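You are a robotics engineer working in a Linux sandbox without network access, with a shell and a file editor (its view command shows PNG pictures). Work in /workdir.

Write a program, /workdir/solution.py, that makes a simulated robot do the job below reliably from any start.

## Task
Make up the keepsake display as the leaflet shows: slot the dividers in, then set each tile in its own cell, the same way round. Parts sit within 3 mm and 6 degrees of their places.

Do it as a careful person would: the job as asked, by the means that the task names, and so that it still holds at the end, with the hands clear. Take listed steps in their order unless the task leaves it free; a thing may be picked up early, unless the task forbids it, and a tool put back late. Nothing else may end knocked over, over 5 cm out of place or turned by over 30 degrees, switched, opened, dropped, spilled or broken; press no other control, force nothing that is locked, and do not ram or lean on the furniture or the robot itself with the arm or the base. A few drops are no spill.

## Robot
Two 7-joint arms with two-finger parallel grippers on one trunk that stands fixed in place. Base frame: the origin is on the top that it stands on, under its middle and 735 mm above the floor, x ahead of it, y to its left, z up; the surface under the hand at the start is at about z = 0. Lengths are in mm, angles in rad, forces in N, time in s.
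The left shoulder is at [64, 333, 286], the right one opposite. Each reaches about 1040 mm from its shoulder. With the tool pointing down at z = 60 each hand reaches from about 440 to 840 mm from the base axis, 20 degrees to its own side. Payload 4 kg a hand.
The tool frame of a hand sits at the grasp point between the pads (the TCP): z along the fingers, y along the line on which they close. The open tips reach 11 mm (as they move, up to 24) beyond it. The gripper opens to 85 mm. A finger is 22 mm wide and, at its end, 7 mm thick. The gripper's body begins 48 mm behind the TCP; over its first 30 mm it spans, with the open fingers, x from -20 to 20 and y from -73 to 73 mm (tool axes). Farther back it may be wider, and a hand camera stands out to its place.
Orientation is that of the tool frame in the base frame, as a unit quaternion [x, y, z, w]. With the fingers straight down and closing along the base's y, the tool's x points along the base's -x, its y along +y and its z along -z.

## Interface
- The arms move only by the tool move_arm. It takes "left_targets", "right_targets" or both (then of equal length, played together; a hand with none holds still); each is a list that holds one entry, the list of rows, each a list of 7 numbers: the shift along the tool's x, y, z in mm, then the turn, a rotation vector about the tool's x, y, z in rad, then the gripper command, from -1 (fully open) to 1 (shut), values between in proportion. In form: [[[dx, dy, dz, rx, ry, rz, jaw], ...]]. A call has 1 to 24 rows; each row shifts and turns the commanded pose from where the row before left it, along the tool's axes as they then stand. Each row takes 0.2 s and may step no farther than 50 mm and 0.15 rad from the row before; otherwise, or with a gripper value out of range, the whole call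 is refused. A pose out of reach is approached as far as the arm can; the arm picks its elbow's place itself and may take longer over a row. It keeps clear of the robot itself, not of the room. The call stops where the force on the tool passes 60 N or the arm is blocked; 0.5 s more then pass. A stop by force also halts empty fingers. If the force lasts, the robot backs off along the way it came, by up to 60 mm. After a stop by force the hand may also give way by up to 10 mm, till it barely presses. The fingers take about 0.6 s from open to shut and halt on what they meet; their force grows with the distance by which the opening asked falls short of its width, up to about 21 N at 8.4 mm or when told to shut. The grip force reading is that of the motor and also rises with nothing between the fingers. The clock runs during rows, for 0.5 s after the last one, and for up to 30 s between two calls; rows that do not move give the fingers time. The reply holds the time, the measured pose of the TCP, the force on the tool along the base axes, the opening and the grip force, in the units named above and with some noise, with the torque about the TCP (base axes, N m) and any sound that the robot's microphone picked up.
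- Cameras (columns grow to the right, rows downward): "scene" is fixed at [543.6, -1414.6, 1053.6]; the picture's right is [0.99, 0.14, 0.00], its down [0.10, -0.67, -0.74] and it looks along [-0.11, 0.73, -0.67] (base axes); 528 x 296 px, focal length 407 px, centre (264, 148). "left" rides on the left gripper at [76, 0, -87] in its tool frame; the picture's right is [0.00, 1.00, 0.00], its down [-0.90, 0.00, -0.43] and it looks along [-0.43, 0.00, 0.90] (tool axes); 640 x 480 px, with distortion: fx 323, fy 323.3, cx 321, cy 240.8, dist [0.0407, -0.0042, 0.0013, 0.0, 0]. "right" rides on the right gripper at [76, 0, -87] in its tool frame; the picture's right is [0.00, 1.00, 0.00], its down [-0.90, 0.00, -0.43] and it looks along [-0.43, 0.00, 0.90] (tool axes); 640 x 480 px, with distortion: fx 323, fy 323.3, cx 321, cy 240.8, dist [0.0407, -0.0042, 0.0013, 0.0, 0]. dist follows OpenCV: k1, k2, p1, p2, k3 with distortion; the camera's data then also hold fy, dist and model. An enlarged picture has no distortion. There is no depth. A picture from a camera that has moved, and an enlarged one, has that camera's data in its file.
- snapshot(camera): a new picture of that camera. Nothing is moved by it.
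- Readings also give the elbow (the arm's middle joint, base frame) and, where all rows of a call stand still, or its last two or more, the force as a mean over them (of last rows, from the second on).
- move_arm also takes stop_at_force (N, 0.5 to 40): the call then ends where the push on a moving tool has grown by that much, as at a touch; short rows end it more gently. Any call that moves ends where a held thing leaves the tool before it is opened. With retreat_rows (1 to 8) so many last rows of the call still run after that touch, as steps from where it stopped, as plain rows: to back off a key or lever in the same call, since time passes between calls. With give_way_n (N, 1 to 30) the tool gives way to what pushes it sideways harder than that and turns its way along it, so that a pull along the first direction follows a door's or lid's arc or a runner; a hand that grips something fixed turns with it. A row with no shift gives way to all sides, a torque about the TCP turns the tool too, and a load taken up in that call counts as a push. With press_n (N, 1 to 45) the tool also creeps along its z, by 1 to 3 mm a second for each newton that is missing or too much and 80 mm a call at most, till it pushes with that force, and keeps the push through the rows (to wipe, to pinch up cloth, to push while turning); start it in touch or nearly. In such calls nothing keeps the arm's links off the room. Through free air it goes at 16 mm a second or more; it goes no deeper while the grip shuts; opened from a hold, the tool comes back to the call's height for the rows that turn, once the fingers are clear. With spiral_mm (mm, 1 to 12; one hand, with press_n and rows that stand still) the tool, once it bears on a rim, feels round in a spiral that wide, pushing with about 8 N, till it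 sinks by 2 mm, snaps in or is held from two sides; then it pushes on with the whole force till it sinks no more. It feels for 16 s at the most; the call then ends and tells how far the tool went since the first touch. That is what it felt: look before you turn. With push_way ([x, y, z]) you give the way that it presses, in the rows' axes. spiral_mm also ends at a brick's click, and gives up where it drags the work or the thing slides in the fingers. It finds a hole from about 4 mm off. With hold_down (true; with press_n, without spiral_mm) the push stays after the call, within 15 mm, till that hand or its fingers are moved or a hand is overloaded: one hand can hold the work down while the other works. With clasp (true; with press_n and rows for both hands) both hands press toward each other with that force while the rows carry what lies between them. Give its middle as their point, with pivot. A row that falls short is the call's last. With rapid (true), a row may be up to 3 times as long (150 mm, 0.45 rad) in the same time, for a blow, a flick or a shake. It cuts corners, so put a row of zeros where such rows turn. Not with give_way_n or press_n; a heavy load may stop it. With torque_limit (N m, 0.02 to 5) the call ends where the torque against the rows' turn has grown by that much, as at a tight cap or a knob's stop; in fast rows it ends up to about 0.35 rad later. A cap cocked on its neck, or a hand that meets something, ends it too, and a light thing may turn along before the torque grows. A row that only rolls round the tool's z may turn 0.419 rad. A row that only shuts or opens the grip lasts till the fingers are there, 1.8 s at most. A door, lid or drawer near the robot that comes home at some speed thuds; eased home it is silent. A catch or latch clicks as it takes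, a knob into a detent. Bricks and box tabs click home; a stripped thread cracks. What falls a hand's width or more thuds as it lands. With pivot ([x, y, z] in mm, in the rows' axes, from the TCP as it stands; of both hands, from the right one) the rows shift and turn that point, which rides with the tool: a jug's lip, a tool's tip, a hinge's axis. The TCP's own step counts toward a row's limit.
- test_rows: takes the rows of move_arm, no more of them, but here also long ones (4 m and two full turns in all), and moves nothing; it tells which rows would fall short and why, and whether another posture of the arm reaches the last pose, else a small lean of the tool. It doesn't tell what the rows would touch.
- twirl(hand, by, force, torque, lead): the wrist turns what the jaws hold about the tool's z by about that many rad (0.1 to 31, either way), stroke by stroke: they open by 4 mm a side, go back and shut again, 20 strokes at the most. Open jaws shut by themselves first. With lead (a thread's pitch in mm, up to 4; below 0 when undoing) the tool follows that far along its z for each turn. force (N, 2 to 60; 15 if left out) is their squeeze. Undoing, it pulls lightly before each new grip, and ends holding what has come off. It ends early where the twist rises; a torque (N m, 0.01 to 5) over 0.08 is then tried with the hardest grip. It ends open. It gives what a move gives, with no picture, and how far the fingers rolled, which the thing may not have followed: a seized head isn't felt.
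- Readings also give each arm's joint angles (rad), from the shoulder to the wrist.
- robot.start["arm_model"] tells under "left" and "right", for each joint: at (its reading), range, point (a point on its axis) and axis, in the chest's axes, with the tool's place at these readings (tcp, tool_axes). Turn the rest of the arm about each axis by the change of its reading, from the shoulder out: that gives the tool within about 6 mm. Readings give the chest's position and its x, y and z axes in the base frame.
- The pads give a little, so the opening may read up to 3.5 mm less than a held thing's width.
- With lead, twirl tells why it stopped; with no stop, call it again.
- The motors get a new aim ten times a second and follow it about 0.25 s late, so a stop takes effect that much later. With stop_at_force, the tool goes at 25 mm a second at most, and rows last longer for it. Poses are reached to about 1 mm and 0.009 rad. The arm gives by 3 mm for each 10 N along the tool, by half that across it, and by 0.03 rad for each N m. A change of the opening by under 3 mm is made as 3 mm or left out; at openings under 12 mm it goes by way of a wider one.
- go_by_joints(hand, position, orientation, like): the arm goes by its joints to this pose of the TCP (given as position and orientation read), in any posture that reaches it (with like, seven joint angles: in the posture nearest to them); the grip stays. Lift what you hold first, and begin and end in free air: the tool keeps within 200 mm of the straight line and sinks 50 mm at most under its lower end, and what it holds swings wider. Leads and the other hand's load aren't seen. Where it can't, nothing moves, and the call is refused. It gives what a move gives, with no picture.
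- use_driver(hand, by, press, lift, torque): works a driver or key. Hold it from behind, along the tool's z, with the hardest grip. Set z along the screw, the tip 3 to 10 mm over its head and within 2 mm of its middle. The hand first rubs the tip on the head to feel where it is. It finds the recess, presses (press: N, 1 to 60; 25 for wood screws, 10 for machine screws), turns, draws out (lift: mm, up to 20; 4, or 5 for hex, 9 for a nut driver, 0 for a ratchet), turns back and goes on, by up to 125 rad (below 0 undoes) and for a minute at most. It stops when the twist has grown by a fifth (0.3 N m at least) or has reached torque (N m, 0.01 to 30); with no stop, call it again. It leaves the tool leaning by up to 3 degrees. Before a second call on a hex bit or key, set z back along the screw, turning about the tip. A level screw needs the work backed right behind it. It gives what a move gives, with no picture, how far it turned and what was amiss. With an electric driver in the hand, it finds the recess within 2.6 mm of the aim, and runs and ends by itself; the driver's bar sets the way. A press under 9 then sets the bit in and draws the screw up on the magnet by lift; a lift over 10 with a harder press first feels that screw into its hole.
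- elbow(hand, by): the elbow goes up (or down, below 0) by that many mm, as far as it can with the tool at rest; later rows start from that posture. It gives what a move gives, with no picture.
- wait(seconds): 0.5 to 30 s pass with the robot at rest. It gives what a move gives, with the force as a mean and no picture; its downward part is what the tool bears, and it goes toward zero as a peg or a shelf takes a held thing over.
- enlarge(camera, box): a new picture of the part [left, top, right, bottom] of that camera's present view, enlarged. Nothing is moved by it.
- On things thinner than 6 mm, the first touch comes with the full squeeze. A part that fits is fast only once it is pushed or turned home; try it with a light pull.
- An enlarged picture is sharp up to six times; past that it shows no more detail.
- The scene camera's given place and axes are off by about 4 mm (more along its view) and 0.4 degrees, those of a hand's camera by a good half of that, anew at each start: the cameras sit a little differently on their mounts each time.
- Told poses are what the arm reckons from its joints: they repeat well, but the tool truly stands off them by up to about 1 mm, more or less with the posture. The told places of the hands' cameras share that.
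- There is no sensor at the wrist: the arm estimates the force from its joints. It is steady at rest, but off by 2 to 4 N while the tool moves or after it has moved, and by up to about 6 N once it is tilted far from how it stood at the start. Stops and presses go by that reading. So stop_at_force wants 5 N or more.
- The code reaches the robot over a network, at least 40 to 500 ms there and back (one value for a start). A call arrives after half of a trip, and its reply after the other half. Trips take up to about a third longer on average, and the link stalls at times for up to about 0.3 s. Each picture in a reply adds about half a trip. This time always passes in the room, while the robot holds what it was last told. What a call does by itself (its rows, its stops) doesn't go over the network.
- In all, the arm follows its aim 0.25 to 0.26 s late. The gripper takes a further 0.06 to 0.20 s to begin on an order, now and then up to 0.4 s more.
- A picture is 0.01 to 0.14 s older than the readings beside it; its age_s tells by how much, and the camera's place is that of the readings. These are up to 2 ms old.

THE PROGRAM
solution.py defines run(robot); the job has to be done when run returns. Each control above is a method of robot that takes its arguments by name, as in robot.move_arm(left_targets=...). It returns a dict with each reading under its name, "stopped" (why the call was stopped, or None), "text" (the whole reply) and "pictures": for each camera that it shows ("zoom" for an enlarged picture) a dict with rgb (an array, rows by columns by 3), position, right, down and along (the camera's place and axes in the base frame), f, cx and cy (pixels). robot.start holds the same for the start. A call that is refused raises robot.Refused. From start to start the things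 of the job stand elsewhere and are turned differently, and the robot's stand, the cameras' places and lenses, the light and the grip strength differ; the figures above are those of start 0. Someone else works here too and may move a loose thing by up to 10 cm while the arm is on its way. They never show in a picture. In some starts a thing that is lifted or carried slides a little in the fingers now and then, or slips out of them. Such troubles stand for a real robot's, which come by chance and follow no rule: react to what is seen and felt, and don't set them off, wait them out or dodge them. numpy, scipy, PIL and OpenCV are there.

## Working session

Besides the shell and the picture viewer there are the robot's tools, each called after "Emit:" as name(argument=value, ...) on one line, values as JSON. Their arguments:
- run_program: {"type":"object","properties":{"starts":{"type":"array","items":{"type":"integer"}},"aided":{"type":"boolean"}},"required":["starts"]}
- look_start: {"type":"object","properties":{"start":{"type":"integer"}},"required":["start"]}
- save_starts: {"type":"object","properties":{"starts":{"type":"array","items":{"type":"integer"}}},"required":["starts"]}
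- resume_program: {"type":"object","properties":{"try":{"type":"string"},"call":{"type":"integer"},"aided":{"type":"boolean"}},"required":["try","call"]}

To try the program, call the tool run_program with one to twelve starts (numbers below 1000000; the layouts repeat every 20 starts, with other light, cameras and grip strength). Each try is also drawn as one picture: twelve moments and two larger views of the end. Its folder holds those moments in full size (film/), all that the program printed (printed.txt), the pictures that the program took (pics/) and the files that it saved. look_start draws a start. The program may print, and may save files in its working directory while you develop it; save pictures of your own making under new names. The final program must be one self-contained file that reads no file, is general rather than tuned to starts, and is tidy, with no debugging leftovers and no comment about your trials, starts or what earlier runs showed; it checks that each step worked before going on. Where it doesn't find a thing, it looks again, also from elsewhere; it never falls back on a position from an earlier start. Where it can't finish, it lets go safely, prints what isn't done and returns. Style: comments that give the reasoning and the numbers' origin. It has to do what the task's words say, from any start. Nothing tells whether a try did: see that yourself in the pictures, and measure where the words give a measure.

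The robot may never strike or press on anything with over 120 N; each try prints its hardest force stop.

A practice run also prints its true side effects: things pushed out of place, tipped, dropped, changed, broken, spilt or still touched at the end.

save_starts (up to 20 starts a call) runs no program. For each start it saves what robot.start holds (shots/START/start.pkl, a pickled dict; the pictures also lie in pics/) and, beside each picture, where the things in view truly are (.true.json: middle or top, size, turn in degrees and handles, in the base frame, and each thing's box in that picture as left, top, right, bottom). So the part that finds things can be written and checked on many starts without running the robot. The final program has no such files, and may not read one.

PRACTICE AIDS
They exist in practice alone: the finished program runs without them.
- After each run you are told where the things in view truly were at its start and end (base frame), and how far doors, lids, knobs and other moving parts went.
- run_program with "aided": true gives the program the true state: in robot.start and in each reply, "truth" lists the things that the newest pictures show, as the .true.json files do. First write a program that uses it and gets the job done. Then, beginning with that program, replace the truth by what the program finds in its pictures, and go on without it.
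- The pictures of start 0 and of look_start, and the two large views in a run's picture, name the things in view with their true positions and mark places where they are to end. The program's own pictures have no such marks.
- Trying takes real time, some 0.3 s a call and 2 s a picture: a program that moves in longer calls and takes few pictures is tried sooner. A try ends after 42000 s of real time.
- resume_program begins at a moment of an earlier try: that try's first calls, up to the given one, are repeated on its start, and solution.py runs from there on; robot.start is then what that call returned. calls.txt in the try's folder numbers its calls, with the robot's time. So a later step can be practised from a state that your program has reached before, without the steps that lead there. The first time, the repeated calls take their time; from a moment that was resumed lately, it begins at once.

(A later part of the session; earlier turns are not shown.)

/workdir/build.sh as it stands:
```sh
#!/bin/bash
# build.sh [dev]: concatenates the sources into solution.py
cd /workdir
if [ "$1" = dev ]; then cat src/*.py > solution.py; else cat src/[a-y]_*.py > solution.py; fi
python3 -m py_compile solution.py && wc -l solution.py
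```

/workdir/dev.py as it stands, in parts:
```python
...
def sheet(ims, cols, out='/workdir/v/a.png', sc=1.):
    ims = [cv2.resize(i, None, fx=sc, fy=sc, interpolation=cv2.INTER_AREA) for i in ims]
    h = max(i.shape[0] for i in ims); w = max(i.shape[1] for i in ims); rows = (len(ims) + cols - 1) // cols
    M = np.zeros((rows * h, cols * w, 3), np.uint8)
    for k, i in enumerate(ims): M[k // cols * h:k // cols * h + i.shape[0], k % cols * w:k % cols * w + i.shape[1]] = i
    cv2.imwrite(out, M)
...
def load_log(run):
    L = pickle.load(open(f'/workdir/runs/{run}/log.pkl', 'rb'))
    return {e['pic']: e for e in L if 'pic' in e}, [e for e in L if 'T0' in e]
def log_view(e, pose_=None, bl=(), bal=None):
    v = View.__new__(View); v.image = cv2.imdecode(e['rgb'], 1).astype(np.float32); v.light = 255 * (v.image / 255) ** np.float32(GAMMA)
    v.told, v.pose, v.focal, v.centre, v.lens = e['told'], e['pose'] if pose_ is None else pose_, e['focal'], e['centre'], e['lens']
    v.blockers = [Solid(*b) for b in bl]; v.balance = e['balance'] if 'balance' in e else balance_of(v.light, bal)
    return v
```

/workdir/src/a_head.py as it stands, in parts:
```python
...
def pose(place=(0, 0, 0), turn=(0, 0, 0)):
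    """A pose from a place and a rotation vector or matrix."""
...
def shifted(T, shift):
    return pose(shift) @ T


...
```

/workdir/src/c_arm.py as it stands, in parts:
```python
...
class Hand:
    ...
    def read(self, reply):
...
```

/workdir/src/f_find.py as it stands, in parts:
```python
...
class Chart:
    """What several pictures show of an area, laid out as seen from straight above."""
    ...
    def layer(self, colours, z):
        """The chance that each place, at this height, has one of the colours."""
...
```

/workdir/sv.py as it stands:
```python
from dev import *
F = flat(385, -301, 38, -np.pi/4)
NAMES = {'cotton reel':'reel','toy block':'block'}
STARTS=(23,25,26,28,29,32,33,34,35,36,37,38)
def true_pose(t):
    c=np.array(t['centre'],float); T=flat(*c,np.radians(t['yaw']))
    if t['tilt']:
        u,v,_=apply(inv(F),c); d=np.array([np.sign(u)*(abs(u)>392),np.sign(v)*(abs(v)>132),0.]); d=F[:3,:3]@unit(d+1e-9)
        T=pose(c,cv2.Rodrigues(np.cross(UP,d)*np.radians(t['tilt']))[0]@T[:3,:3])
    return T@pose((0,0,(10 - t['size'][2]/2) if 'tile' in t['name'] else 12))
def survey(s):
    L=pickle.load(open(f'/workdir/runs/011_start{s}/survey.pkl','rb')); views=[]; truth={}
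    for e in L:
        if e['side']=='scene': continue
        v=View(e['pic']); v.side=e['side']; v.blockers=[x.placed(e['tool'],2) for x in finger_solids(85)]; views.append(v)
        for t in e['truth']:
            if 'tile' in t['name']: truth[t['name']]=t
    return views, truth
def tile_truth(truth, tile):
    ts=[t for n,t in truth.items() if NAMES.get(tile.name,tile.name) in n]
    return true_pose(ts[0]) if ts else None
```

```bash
            tool, cost = T @ inv(self.held), rank / 40
            if cost < best[0]:
                cost += hand.chain.strain(tool) + crowding(clearance(tool, hand.opening + RELEASE, solids), 10)
                best = min(best, (cost, tool), key=lambda option: option[0])
        if best[1] is not None:
            self.travel(hand, shifted(best[1], (0, 0, 25)), apply(self.held, part.corners))
        hand.move(shifted(hand.aim, (0, 0, -2 - apply(hand.now @ self.held, part.corners)[:, 2].min())),
                  step=2.5, stop_at_force=6)
        self.let_go(hand, part)

    # ------------------------------------------------------------ putting it in

    def watch(self, hand, part):
        """Bring the idle hand's camera to where it sees the held part from another side.

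        The holding hand's own camera tells little of how deep the part hangs or how it tilts.
        """
        helper, T = self.other(hand), hand.now @ self.held
        middle, points = T[:3, 3], apply(T, part.shape.points)
        fingers = [*hand.solids(), CAMERA_BODY.placed(hand.now)]
        own_sight = unit(apply(hand.now, hand.camera[:3, 3]) - middle)

        def poor_view(eye):
            seen = part.shape.facing(T, eye) & ~np.any([s.hides(points, eye) for s in fingers], 0)
            return 4 * (1 - seen.mean()) + 3 * max(0.0, own_sight @ unit(eye - middle) - 0.6)

        def awkward(tool):
            return helper.chain.strain(tool) + tilt_of(tool) ** 2 + crowding(self.room_to_swing(helper, tool) - 20, 40)

        best = (np.inf, None)
        camera = helper.now @ helper.camera
        if unit(apply(inv(camera), middle)) @ CLEAR_SIGHT > 0.95:
            best = (poor_view(camera[:3, 3]) + awkward(helper.aim) - 0.6, helper.aim)
        eyes = [middle + (far * np.cos(bearing), far * np.sin(bearing), 250)
                for bearing in np.arange(18) * np.pi / 9 for far in (250, 330)]
        for cost, i in sorted((poor_view(eye), i) for i, eye in enumerate(eyes)):
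            for heading in np.arange(8) * np.pi / 4:
                tool = aimed(helper, eyes[i], middle, heading)
                if cost + tilt_of(tool) ** 2 < best[0] and helper.chain.strain(tool) < best[0] - cost:
                    best = min(best, (cost + awkward(tool), tool), key=lambda option: option[0])
        if best[1] is None or best[1] is not helper.aim and not helper.swing(best[1]):
            raise Trouble(f'there is no place to watch the {part.name} from')

    def both_views(self, hand, part, T, doubt):
        """Pictures of the part at T from both hands, and the frame as the first of them shows it."""
        helper = self.other(hand)
        corners = apply(T, part.corners)
        body = [s.placed(T, doubt) for s in part.solids]
        own = self.look_at(hand, part, corners, 28 if isinstance(part, Tile) else 12)
        frame = self.see_frame(own, hand.frame, body, 0.4)
        side = self.look_at(helper, part, np.vstack([corners, apply(frame, RIM_CORNERS)]), 5)
        side.blockers += [*hand.solids(), CAMERA_BODY.placed(hand.now)]
        # The two arms' errors differ; the frame, which both see, ties the side view to this hand.
        side.pose = frame @ inv(self.see_frame(side, helper.frame, body, 1.5)) @ side.pose
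        for view in (own, side):
            view.blockers += self.walls(frame, part)
        return [own, side], frame

    def sight(self, hand, part, doubt):
        """Measure the held part, which may have slid, and the frame in the same pictures. Returns the frame."""
        if not hand.holding():
            raise Lost(f'the {part.name} has slipped out')
        T, best = hand.now @ self.held, (None, 0.0)
        views, frame = self.both_views(hand, part, T, doubt)
        size = np.abs(part.corners).max()
        for slid in (doubt, 3.5, 6.0):
            if best[1] < 0.55:
                seen = fit(part.shape, T, views, freedom(slid, slid, slid / size, slid / size), 3 * slid)
                best = max(best, seen, key=lambda option: option[1])
        if best[1] < 0.35:
            raise Trouble(f'the {part.name} cannot be seen in the fingers')
        self.held = inv(hand.now) @ best[0]
        return frame

    def insert(self, hand, part):
        """Carry the held part to its place, ease it in, let go and look whether it sits."""
        is_tile = isinstance(part, Tile)
        strain, seat = min(((hand.chain.strain(hand.frame @ seat @ inv(self.held)), seat)
                            for seat in self.seats(np.eye(4), part)), key=lambda option: option[0])
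        if strain == np.inf:
            raise Trouble(f'the {part.name} has to be taken another way')
        rim = part.depth - seat[2, 3]       # how high over its seat the part is when its underside meets the rim
        underside = part.corners[part.corners[:, 2] == -part.depth]
        frame = hand.frame

        def over(height):
            return shifted(frame @ seat, (0, 0, height)) @ inv(self.held)

        self.travel(hand, over(rim + 16), apply(self.held, part.corners))
        self.watch(hand, part)
        for _ in range(5):
            frame = self.sight(hand, part, 3.0)
            hand.move(over(rim + 4), step=6.0, stop_at_force=8)
            frame = self.sight(hand, part, 1.0)
            hand.line_up(over(rim + 2), apply(self.held, underside))
            went = hand.move(over(rim - 6), step=1.4, stop_at_force=6)
            self.sight(hand, part, 2.0)
            if went and apply(inv(frame) @ hand.now @ self.held, underside)[:, 2].max() < -3.5:
                break
            hand.move(shifted(hand.aim, (0, 0, 18)), step=5.0)
        else:
            raise Trouble(f'the {part.name} does not go in')
        # A divider is pressed home; a tile is let go just over the floor, or as low as the fingers have room.
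        stop = 0.5 if is_tile else -1.0
        while is_tile and stop < rim - 6 and clearance(over(stop), hand.opening + RELEASE, self.walls(frame)) < 1.8:
            stop += 1
        hand.move(shifted(hand.aim, (0, 0, over(stop)[2, 3] - hand.now[2, 3])), step=2.0,
                  stop_at_force=7 if is_tile else 20)
        self.let_go(hand, part)
        views, frame = self.both_views(hand, part, frame @ seat, 1.0)
        part.pose, support = fit(part.shape, frame @ seat, views, freedom(1, 2, 0.03, 0.02), 4)
        if support < 0.45 or not self.sits(frame, part):
            raise Trouble(f'the {part.name} does not seem to sit right')
        # The board is light and may have been nudged; both hands follow it.
        for each in self.hands:
            each.frame = shifted(each.frame, 0.5 * (frame - hand.frame)[:3, 3] * (1, 1, 0))

    def place(self, part):
        """Get one part into its seat, mending what goes wrong on the way."""
        near = None
        for _ in range(7):
            hand = None
            try:
                if part.pose is None:
                    self.survey([part], near)
                if part.pose is None:
                    print(f'The {part.name} was not found.')
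                    return
                hand, near = self.choose_hand(part), part.pose[:3, 3]
                view = self.measure(hand, part)
                if not self.sits(hand.frame, part):
                    self.take(hand, part, view)
                    self.insert(hand, part)
                part.pose, part.seated = self.frame @ part.seat, True
                self.frame_shape = frame_shape([divider for divider in self.dividers if divider.seated])
                return
            except Trouble as trouble:
                print(f'Trying again: {trouble}.')
                if isinstance(trouble, Lost):
                    part.pose = None
                if hand is not None:
                    near = self.recover(hand, part, near)

    def recover(self, hand, part, near):
        """Free the hand and lift it clear. Returns the point round which the part is to be looked for."""
        if self.held is not None and hand.holding():
            with contextlib.suppress(Trouble):
                self.put_down(hand, part)
        if self.held is not None and not hand.holding():
            near, self.held = apply(hand.now, self.held[:3, 3]), None
        if self.held is not None:
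            raise Trouble(f'the {part.name} cannot be set down')
        hand.move(shifted(hand.aim, (0, 0, 50)))
        hand.set_jaws(OPEN)
        return near

    def inspect(self):
        """Look at the finished display from above; a part that doesn't show in its seat counts as not in."""
        hand = min(self.hands, key=lambda h: np.linalg.norm(self.frame[:3, 3] - h.chain.shoulder))
        self.travel(hand, self.viewpoint(hand, self.frame[:3, 3], 230.0), opening=OPEN)
        view = hand.picture(apply(self.frame, RIM_CORNERS), 10)
        tiles = [tile for tile in self.tiles if tile.seated]
        keepsakes = [tile.solids[1].placed(tile.pose, 1.0) for tile in tiles]
        frame, fingers = self.see_frame(view, hand.frame, keepsakes, 1.0), view.blockers
        for i, tile in enumerate(tiles):
            view.blockers = fingers + self.walls(frame) + keepsakes[:i] + keepsakes[i + 1:]
            tile.pose, support = fit(tile.shape, frame @ tile.seat, [view], freedom(1, 1, 0.02, 0.02), 4)
            upright = tile.head is None or way_round(tile.head, tile.pose, [view]) > 0
            tile.seated = support > 0.4 and upright and self.sits(frame, tile)

    def work(self):
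        for hand in self.hands:
            hand.move(at_height(hand.aim, HIGH))
        for hand in self.hands:
            self.park(hand)
        self.find_frame()
        for hand in self.hands:
            self.calibrate(hand)
            self.park(hand)
        self.survey(self.parts)
        self.holders = [d.solids[0].placed(d.pose, 10) for d in self.dividers if d.pose is not None]
        for divider in self.dividers:
            self.place(divider)
            if not divider.seated:
                raise Trouble('without all dividers the tiles have no cells')
        for _ in range(2):
            for tile in self.tiles:
                if not tile.seated:
                    self.place(tile)
            self.inspect()
            if all(tile.seated for tile in self.tiles):
                return

    def finish(self):
        """Let go of whatever is still held, as low as it will go, and take the hands away."""
        for hand in self.hands:
            if hand.holding():
                hand.move(at_height(hand.aim, 25), step=3.0, stop_at_force=6)
                hand.set_jaws(hand.opening + RELEASE)
                hand.move(shifted(hand.aim, (0, 0, 50)), step=10.0)
        for hand in sorted(self.hands, key=lambda h: -h.now[2, 3]):
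            self.park(hand)
        left_over = [part.name for part in self.parts if not part.seated]
        print(f"Not done: {', '.join(left_over)}." if left_over else 'The display is made up.')


def run(robot):
    job = Job(robot)
    try:
        job.work()
    except (Trouble, robot.Refused) as trouble:
        print(f'Giving up: {trouble}.')
    job.finish()
E
python3 - <<'E'
s=open('/workdir/src/a_head.py').read()
s=s.replace('import numpy as np\nimport cv2\n','import contextlib\nimport itertools\n\nimport cv2\nimport numpy as np\n')
open('/workdir/src/a_head.py','w').write(s)
s=open('/workdir/src/c_arm.py').read()
s=s.replace("OPEN = 85.0\n","OPEN = 85.0\nRELEASE = 7.0       # the jaws let go by this much: clear of the part, and still clear of a cell's walls\n")
s=s.replace('''class Hand:''','''class Lost(Trouble):
    """A part has to be looked for anew."""


class Hand:''')
open('/workdir/src/c_arm.py','w').write(s)
s=open('/workdir/src/e_kit.py').read()
s=s.replace('''class Divider:''','''class Part:
    """What is known of a loose part's state."""

    turns, head = (0.0, np.pi), None    # unless it has a head, it may go in either way round

    def __init__(self, name):
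        self.name, self.pose, self.seated = name, None, False
        self.missed = []                # places where a close look didn't show it
        self.looked_from = []           # the headings of those looks, so that the next comes from elsewhere


class Divider(Part):''')
s=s.replace("    turns, head = (0.0, np.pi), None\n\n    def __init__(self, name, length","\n    def __init__(self, name, length")
s=s.replace("""        self.name, self.seat, self.length, self.notch = name, seat, length, notch
        self.pose, self.seated = None, False
""","""        super().__init__(name)
        self.seat, self.length, self.notch = seat, length, notch
""")
s=s.replace("class Tile:","class Tile(Part):").replace("    turns = (0.0, np.pi)\n    depth = PLATE\n","    depth = PLATE\n")
s=s.replace("""        self.name, self.size, self.outline, self.height = name, np.array(size, float), np.array(outline, float), height
        self.pose, self.seat, self.seated, self.head = None, None, False, None
""","""        super().__init__(name)
        self.size, self.outline, self.height = np.array(size, float), np.array(outline, float), height
""")
open('/workdir/src/e_kit.py','w').write(s)
E
cat > src/z_debug.py <<'E'


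# ======== DEV HOOKS
import pickle as _pk, time as _time, sys as _sys
np.set_printoptions(precision=2, suppress=True, linewidth=200)
_LOG = []
import builtins as _bi, traceback as _tb
_OUT = open('log.txt', 'w')
def _log(*a, **k): _bi.print(*a, file=_OUT, flush=True)
def print(*a): _log('PRINT', *a); _bi.print(*[str(x)[:120] for x in a])
def _p(T): return '%s %s' % (T[:3, 3], np.degrees(rotvec(T)))
_fit0 = fit
def fit(shape, T, views, spread, reach):
    S, s = _fit0(shape, T, views, spread, reach)
    who = _sys._getframe(1).f_code.co_name
    if who not in ('measure_tile', 'see_frame'): _keep(who, T, S, s, views)
    return S, s
def _keep(who, T, S, s, views):
    _log('   fit', who, [getattr(v, 'n', 0) for v in views], _p(inv(T) @ S), '%.2f' % s)
    _LOG.append(dict(who=who, n=[getattr(v, 'n', 0) for v in views], T0=T, T=S, s=s, poses=[v.pose for v in views], part=_PART[0], bl=[[(b.normals, b.offsets) for b in v.blockers] for v in views]))
_mt0 = measure_tile
def measure_tile(tile, view):
    S, s = _mt0(tile, view); _keep('measure_tile', tile.pose, S, s, [view]); _log('    at', _p(S)); return S, s
_wr0 = way_round
def way_round(*a):
    w = _wr0(*a); _log('    way %s %.3f' % (a[0][0], w)); return w
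_fm0 = fit_with_mount
def fit_with_mount(*a):
    r = _fm0(*a); _log('  calib', _p(r[0]), _p(r[1]), '%.2f' % r[2]); return r
_find0 = Chart.find
def _find(self, cues, *a, **k):
    r = _find0(self, cues, *a, **k)
    if _sys._getframe(1).f_code.co_name != 'measure_tile': _log('    find', cues[0].colours, *['%.2f %s %.0f |' % (s, T[:2, 3].round(), np.degrees(yaw_of(T))) for s, T in r])
    return r
Chart.find = _find
_sf0 = Job.see_frame
def _sf(self, view, frame, *a):
    r = _sf0(self, view, frame, *a); _log('      frame', view.n, _p(inv(frame) @ r)); return r
Job.see_frame = _sf
_N = [0]; _PART = ['frame']
_pic0 = Hand.picture
def _picture(self, *a, **k):
    v = _pic0(self, *a, **k); _N[0] += 1; v.n = _N[0]
    _LOG.append(dict(pic=v.n, rgb=cv2.imencode('.jpg', v.image.astype(np.uint8), [1, 97, cv2.IMWRITE_JPEG_SAMPLING_FACTOR, cv2.IMWRITE_JPEG_SAMPLING_FACTOR_444])[1], told=v.told, focal=v.focal, centre=v.centre, lens=v.lens, pose=v.pose, tool=self.now, opening=self.opening, balance=v.balance))
    return v
Hand.picture = _picture
_send0 = Hand.send
def _send(self, rows, **o):
    _send0(self, rows, **o)
    extra = [l for l in self.text.split('\n') if not l.startswith(('left', 'right', 'chest', 'clock'))]
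    _log('    mv', self.side[0], len(rows), self.now[:3, 3], 'e', self.now[:3, 3] - self.aim[:3, 3], '%.1f' % (1000 * gap(self.now, self.aim)[1]), 'F', self.force, 'op', self.opening, self.grip_force, o or '', self.stopped or '', extra or '')
Hand.send = _send
_place0 = Job.place
def _place(self, part):
    _PART[0] = part.name; _log('==', part.name, 'real %.0f' % (_time.time() - _T0))
    return _place0(self, part)
Job.place = _place
_swing0 = Hand.swing
def _swing(self, T):
    ok = _swing0(self, T); _log('    swing', self.side[0], ok, T[:3, 3], self.now[:3, 3] - T[:3, 3], 'tilt %.0f' % np.degrees(tilt_of(T)), self.stopped or '')
    return ok
Hand.swing = _swing
_T0 = _time.time()
_run0 = run
def run(robot):
    try: _run0(robot)
    except Exception as e: _bi.print('EXC', repr(e)[:100]); _log(_tb.format_exc())
    finally: _pk.dump(_LOG, open('log.pkl', 'wb')); _log('real %.0f' % (_time.time() - _T0))
E
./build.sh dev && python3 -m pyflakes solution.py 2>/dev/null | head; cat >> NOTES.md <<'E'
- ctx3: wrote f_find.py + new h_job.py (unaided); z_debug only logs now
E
```

```text
1674 solution.py
```

```bash
cd /workdir && python3 - <<'E'
s=open('src/h_job.py').read()
s=s.replace("""        for each in self.hands:
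            each.frame = shifted(each.frame, 0.5 * (frame - hand.frame)[:3, 3] * (1, 1, 0))
""","""        drift = 0.5 * (frame - hand.frame)[:3, 3] * (1, 1, 0)
        for each in self.hands:
            each.frame = shifted(each.frame, drift)
""")
open('src/h_job.py','w').write(s)
E
./build.sh dev
```

```text
1675 solution.py
```

Emit:
run_program(starts=[2,19])

```text
start 2: the program ran to its end; ended at 608 s after 440 calls; force stops 0; side effects: none; picture: runs/012_start2/film.png
truly, at the start (base frame, mm): long divider middle [110.0, -187.0, 21.0], turned -45.0 degrees; long divider middle [159.0, -138.0, 21.0], turned -45.0 degrees; short divider middle [209.0, -88.0, 21.0], turned -45.0 degrees; short divider middle [258.0, -39.0, 21.0], turned -45.0 degrees; cotton reel tile middle [291.0, -528.0, 19.0], turned 169.0 degrees; wooden house tile middle [643.0, -431.0, 26.0], turned -45.0 degrees; thimble tile middle [728.0, -520.0, 27.0], turned -143.0 degrees; wooden star tile middle [573.0, -361.0, 26.0], turned -45.0 degrees; holiday photo tile middle [529.0, -668.0, 26.0], turned 16.0 degrees; wooden heart tile middle [611.0, -627.0, 26.0], turned -50.0 degrees; paper rose tile middle [742.0, -417.0, 24.0], turned 83.0 degrees; toy block tile middle [549.0, -477.0, 26.0], turned 164.0 degrees; party cork tile middle [497.0, -398.0, 29.0], turned -39.0 degrees; keepsake display leaflet middle [597.0, -119.0, 133.0], turned -45.0 degrees; keepsake frame middle [385.0, -301.0, 24.0], turned -45.0 degrees; project board middle [385.0, -301.0, 10.0], turned -45.0 degrees
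truly, at the end (base frame, mm): long divider middle [407.0, -279.0, 26.0], turned -45.0 degrees; long divider middle [364.0, -321.0, 26.0], turned -45.0 degrees; short divider middle [413.0, -328.0, 26.0], turned -135.0 degrees; short divider middle [358.0, -273.0, 26.0], turned 45.0 degrees; cotton reel tile middle [377.0, -214.0, 33.0], turned 135.0 degrees; wooden house tile middle [425.0, -261.0, 31.0], turned -45.0 degrees; thimble tile middle [472.0, -308.0, 32.0], turned -45.0 degrees; wooden star tile middle [339.0, -253.0, 31.0], turned -45.0 degrees; holiday photo tile middle [385.0, -300.0, 31.0], turned -45.0 degrees; wooden heart tile middle [434.0, -348.0, 31.0], turned -45.0 degrees; paper rose tile middle [300.0, -291.0, 31.0], turned -46.0 degrees; toy block tile middle [347.0, -338.0, 31.0], turned -45.0 degrees; party cork tile middle [394.0, -387.0, 34.0], turned 135.0 degrees
The display is made up.

start 19: the program ran to its end; ended at 654 s after 484 calls; force stops 0; side effects: none; picture: runs/012_start19/film.png
truly, at the start (base frame, mm): long divider middle [110.0, -187.0, 21.0], turned -45.0 degrees; long divider middle [159.0, -138.0, 21.0], turned -45.0 degrees; short divider middle [209.0, -88.0, 21.0], turned -45.0 degrees; short divider middle [258.0, -39.0, 21.0], turned -45.0 degrees; cotton reel tile middle [334.0, -608.0, 19.0], turned 94.0 degrees; wooden house tile middle [655.0, -596.0, 26.0], turned -127.0 degrees; thimble tile middle [585.0, -482.0, 27.0], turned 14.0 degrees; wooden star tile middle [593.0, -347.0, 26.0], turned 82.0 degrees; holiday photo tile middle [272.0, -531.0, 17.0], turned 179.0 degrees; wooden heart tile middle [552.0, -700.0, 25.0], turned 105.0 degrees; paper rose tile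 middle [743.0, -412.0, 22.0], turned -134.0 degrees; toy block tile middle [730.0, -523.0, 26.0], turned -107.0 degrees; party cork tile middle [493.0, -425.0, 29.0], turned -127.0 degrees; keepsake display leaflet middle [592.0, -118.0, 133.0], turned -44.0 degrees; keepsake frame middle [385.0, -301.0, 24.0], turned -45.0 degrees; project board middle [385.0, -301.0, 10.0], turned -45.0 degrees
truly, at the end (base frame, mm): long divider middle [407.0, -280.0, 26.0], turned -45.0 degrees; long divider middle [364.0, -322.0, 26.0], turned -45.0 degrees; short divider middle [413.0, -329.0, 26.0], turned -135.0 degrees; short divider middle [358.0, -273.0, 26.0], turned 45.0 degrees; cotton reel tile middle [378.0, -215.0, 33.0], turned 135.0 degrees; wooden house tile middle [424.0, -262.0, 31.0], turned -45.0 degrees; thimble tile middle [472.0, -310.0, 32.0], turned -45.0 degrees; wooden star tile middle [338.0, -253.0, 31.0], turned -45.0 degrees; holiday photo tile middle [386.0, -302.0, 31.0], turned -45.0 degrees; wooden heart tile middle [432.0, -348.0, 31.0], turned -45.0 degrees; paper rose tile middle [298.0, -293.0, 31.0], turned -45.0 degrees; toy block tile middle [346.0, -340.0, 31.0], turned 135.0 degrees; party cork tile middle [394.0, -388.0, 34.0], turned 135.0 degrees
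Not done: toy block.
```

```bash
cd /workdir && grep -v ' mv \| frame \| swing ' runs/012_start19/log.txt | cut -c1-150 | sed -n '1,42p' && echo ... && grep -v ' mv \| swing ' runs/012_start19/log.txt | tail -42 | cut -c1-130
```

```text
    find mat 0.55 [ 388. -296.] 132 | 0.53 [ 364. -260.] 132 | 0.52 [ 400. -260.] 126 |
    find brown pine black 0.92 [ 391. -300.] 135 | 0.79 [ 372. -270.] -135 | 0.77 [ 411. -329.] -132 |
   fit find_frame [3] [1.33 3.85 0.11] [ 0.    0.01 -0.19] 0.48
    way yellow -0.016
    find white grey 0.50 [ 522. -189.] -42 | 0.45 [463. 119.] -117 | 0.45 [ 544. -161.] 135 |
    find brown pine black 0.93 [ 388. -296.] 135 | 0.79 [ 408. -325.] -132 | 0.78 [ 368. -267.] -135 |
   fit find_frame [3, 4] [-3.54  2.52  0.06] [ 0.    0.03 -0.24] 0.50
    way yellow -0.006
    find white grey 0.47 [ 527. -191.] -42 | 0.43 [465. 113.] -120 | 0.43 [ 548. -163.] 135 |
    find brown pine black 0.93 [ 391. -300.] 135 | 0.79 [ 372. -270.] -135 | 0.77 [ 411. -329.] -132 |
   fit find_frame [3, 4, 5] [1.24 2.79 0.27] [ 0.06 -0.02  0.15] 0.51
    way yellow -0.008
    find white grey 0.48 [ 526. -191.] -42 | 0.43 [ 547. -163.] 135 | 0.39 [462. 120.] -117 |
    find brown pine black 0.92 [ 388. -303.] 135 | 0.80 [ 360. -280.] -135 | 0.78 [ 411. -329.] -132 |
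   fit find_frame [3, 4, 5, 6] [ 1.2  -1.29  0.28] [ 0.15  0.   -0.09] 0.53
    way yellow 0.016
    find white grey 0.48 [ 522. -188.] -45 | 0.41 [ 551. -167.] 135 | 0.33 [459. 123.] -114 |
    find brown pine black 0.93 [ 391. -300.] 135 | 0.80 [ 364. -277.] -135 | 0.78 [ 411. -329.] -132 |
   fit find_frame [3, 4, 5, 6, 7] [1.15 3.37 0.55] [ 0.12 -0.12 -0.35] 0.54
    way yellow 0.017
    find white grey 0.49 [ 530. -189.] -42 | 0.40 [ 552. -161.] 135 | 0.35 [465. 119.] -117 |
    find brown pine black 0.93 [ 391. -300.] 135 | 0.80 [ 364. -277.] -135 | 0.78 [ 411. -329.] -132 |
   fit find_frame [3, 4, 5, 6, 7, 8] [1.39 3.23 0.56] [ 0.13 -0.08 -0.19] 0.49
    way yellow 0.018
    find white grey 0.51 [ 526. -185.] -45 | 0.36 [ 555. -164.] 135 | 0.34 [464. 119.] -117 |
    find brown pine black 0.93 [ 391. -300.] 135 | 0.80 [ 364. -277.] -135 | 0.78 [ 411. -329.] -132 |
   fit find_frame [3, 4, 5, 6, 7, 8, 9] [1.39 3.23 0.56] [ 0.13 -0.08 -0.19] 0.49
    way yellow 0.018
    find white grey 0.51 [ 526. -185.] -45 | 0.36 [ 555. -164.] 135 | 0.35 [460. 123.] -114 |
    find brown pine black 0.92 [ 388. -303.] 135 | 0.80 [ 360. -280.] -135 | 0.79 [ 410. -276.] 138 |
   fit find_frame [3, 4, 5, 6, 7, 8, 9, 10] [ 1.42 -1.96  0.42] [ 0.24 -0.06 -0.12] 0.52
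    way yellow -0.043
    find white grey 0.48 [ 526. -191.] -42 | 0.36 [ 547. -163.] 135 | 0.32 [460. 123.] -114 |
   fit calibrate [11] [-2.47  0.35 -1.15] [ 0.08  0.16 -0.01] 0.89
  calib [ 385.35 -300.61   38.42] [  0.     0.11 -45.16] [ 2.21  0.41 -1.2 ] [ 0.25 -0.04 -0.01] 0.86
   fit calibrate [14] [4.04 0.89 2.57] [ 0.01 -0.   -0.21] 0.89
  calib [ 385.04 -300.3    38.44] [  0.02   0.02 -45.37] [1.47 2.96 4.  ] [0.08 0.09 0.03] 0.90
    find thin pine white 0.92 [ 110. -185.] -45 | 0.91 [ 159. -137.] -45 | 0.52 [-335. -140.] 15 |
    find thin pine white 0.92 [ 110. -185.] -45 | 0.91 [ 159. -137.] -45 | 0.52 [-335. -140.] 15 |
    find thin pine white 0.97 [259. -38.] -45 | 0.84 [208. -88.] -45 | 0.68 [ 121. -196.] 131 |
    find thin pine white 0.97 [259. -38.] -45 | 0.84 [208. -88.] -45 | 0.68 [ 121. -196.] 131 |
    find yellow 0.63 [ 336. -607.] 95 | 0.39 [ 332. -569.] 95 | 0.31 [ 300. -596.] -15 |
...
   fit sight [169, 170] [-0.28  0.1  -1.01] [ 0.15 -0.12  0.14] 0.66
      frame 171 [-0.09  0.68  0.06] [-0.    0.    0.02]
      frame 172 [-1.17  0.55  0.2 ] [ 0.05 -0.09  0.04]
   fit sight [171, 172] [0.01 0.07 0.5 ] [-0.55 -0.15  0.11] 0.71
      frame 173 [0.33 0.56 0.12] [ 0.   -0.   -0.01]
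      frame 174 [-1.09  0.54  0.21] [ 0.04 -0.11  0.05]
   fit insert [173, 174] [-0.13 -0.23 -0.51] [ 0.49  0.03 -0.18] 0.69
      frame 175 [-0.77  0.28  0.11] [ 0.03  0.02 -0.05]
   fit inspect [175] [ 0.92 -0.27  1.28] [-0.33 -0.23  0.18] 0.80
   fit inspect [175] [-0.05 -0.78  1.11] [-0.77 -0.19 -0.4 ] 0.62
    way red 0.298
   fit inspect [175] [ 0.43  0.03 -0.14] [-0.81  0.6   0.21] 0.70
   fit inspect [175] [-0.15 -0.22 -0.  ] [-0.2  -0.17 -0.44] 0.72
    way yellow 0.361
   fit inspect [175] [ 1.02 -0.52  0.69] [-0.47 -0.37 -0.11] 0.81
    way sky 0.244
   fit inspect [175] [-0.72 -0.52  0.32] [-0.27  0.25  0.33] 0.86
    way red 0.289
   fit inspect [175] [-1.   -0.57 -1.97] [0.28 0.38 0.29] 0.70
    way grey 0.014
   fit inspect [175] [-0.47 -0.09 -2.48] [ 0.05 -0.14 -0.19] 0.67
   fit inspect [175] [ 0.25 -0.32 -1.88] [ 0.01 -0.87 -0.1 ] 0.75
== toy block real 580
   fit measure_tile [176] [ 0.6  -0.37  1.86] [  0.16   0.27 179.96] 0.78
    at [ 346.05 -339.3    23.9 ] [  0.04   0.1  134.34]
      frame 177 [-0.39 -0.23 -0.08] [ 0.02 -0.02 -0.02]
   fit inspect [177] [ 0.96 -0.34  1.34] [-0.35 -0.29  0.13] 0.81
   fit inspect [177] [-0.03 -0.68  0.98] [-0.69 -0.34 -0.21] 0.62
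    way red 0.303
   fit inspect [177] [ 0.4  -0.01  0.02] [-1.06  0.75  0.11] 0.71
   fit inspect [177] [-0.14 -0.23  0.03] [-0.24 -0.21 -0.41] 0.71
    way yellow 0.365
   fit inspect [177] [ 1.02 -0.54  0.78] [-0.48 -0.43 -0.13] 0.82
    way sky 0.242
   fit inspect [177] [-0.76 -0.55  0.5 ] [-0.32  0.2   0.29] 0.85
    way red 0.283
   fit inspect [177] [-1.05 -0.55 -2.15] [0.35 0.44 0.25] 0.70
    way grey 0.017
   fit inspect [177] [-0.47 -0.1  -2.48] [ 0.04 -0.17 -0.2 ] 0.67
   fit inspect [177] [ 0.23 -0.34 -1.76] [ 0.01 -0.84 -0.12] 0.74
PRINT Not done: toy block.
real 596
```

View /workdir/runs/012_start19/film.png

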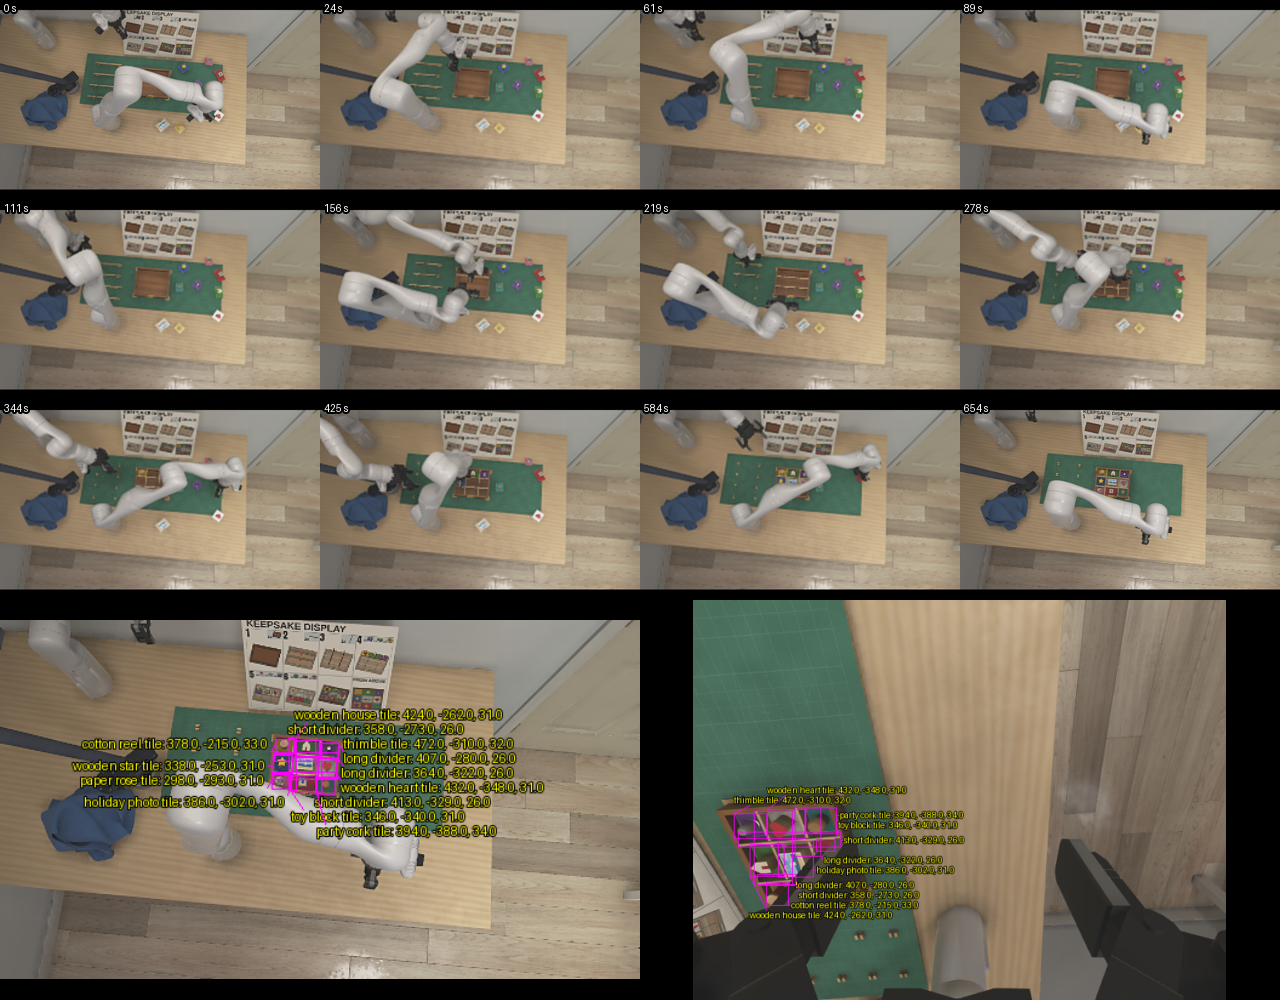

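```bash
cd /workdir && cat > s14.py <<'E'
from sv import *
ims=[]
for r in ('012_start19','012_start2'):
    pics,fits=load_log(r)
    vs=[log_view(pics[n]) for n in (3,4,5)]
    ims+=[cv2.resize(v.image.astype(np.uint8)[:,:,::-1],(480,360)) for v in vs[:2]]
    c=Chart(vs[:2],F@pose((0,170,0)),(300,225),1.25)
    ims.append(cv2.cvtColor((255*c.layer('white grey',0)[::-1]).astype(np.uint8),8))
sheet(ims,3)
E
python3 s14.py; grep -v ' mv \| frame \| swing ' runs/012_start2/log.txt | cut -c1-150 | sed -n '1,6p'
```

```text
    find mat 0.58 [ 388. -284.] 138 | 0.55 [ 352. -260.] 138 | 0.54 [ 412. -320.] 138 |
    find brown pine black 0.91 [ 389. -298.] -45 | 0.78 [ 366. -271.] -129 | 0.75 [ 418. -318.] -132 |
   fit find_frame [3] [-1.51  0.92  0.17] [-0.01  0.02  0.02] 0.85
    way yellow 0.026
    find white grey 0.43 [ 530. -183.] -45 | 0.31 [ 558. -155.] 135 | 0.31 [ 781. -194.] 18 |
    find brown pine black 0.92 [ 385. -295.] -45 | 0.77 [ 414. -314.] -132 | 0.77 [ 362. -268.] -129 |
```

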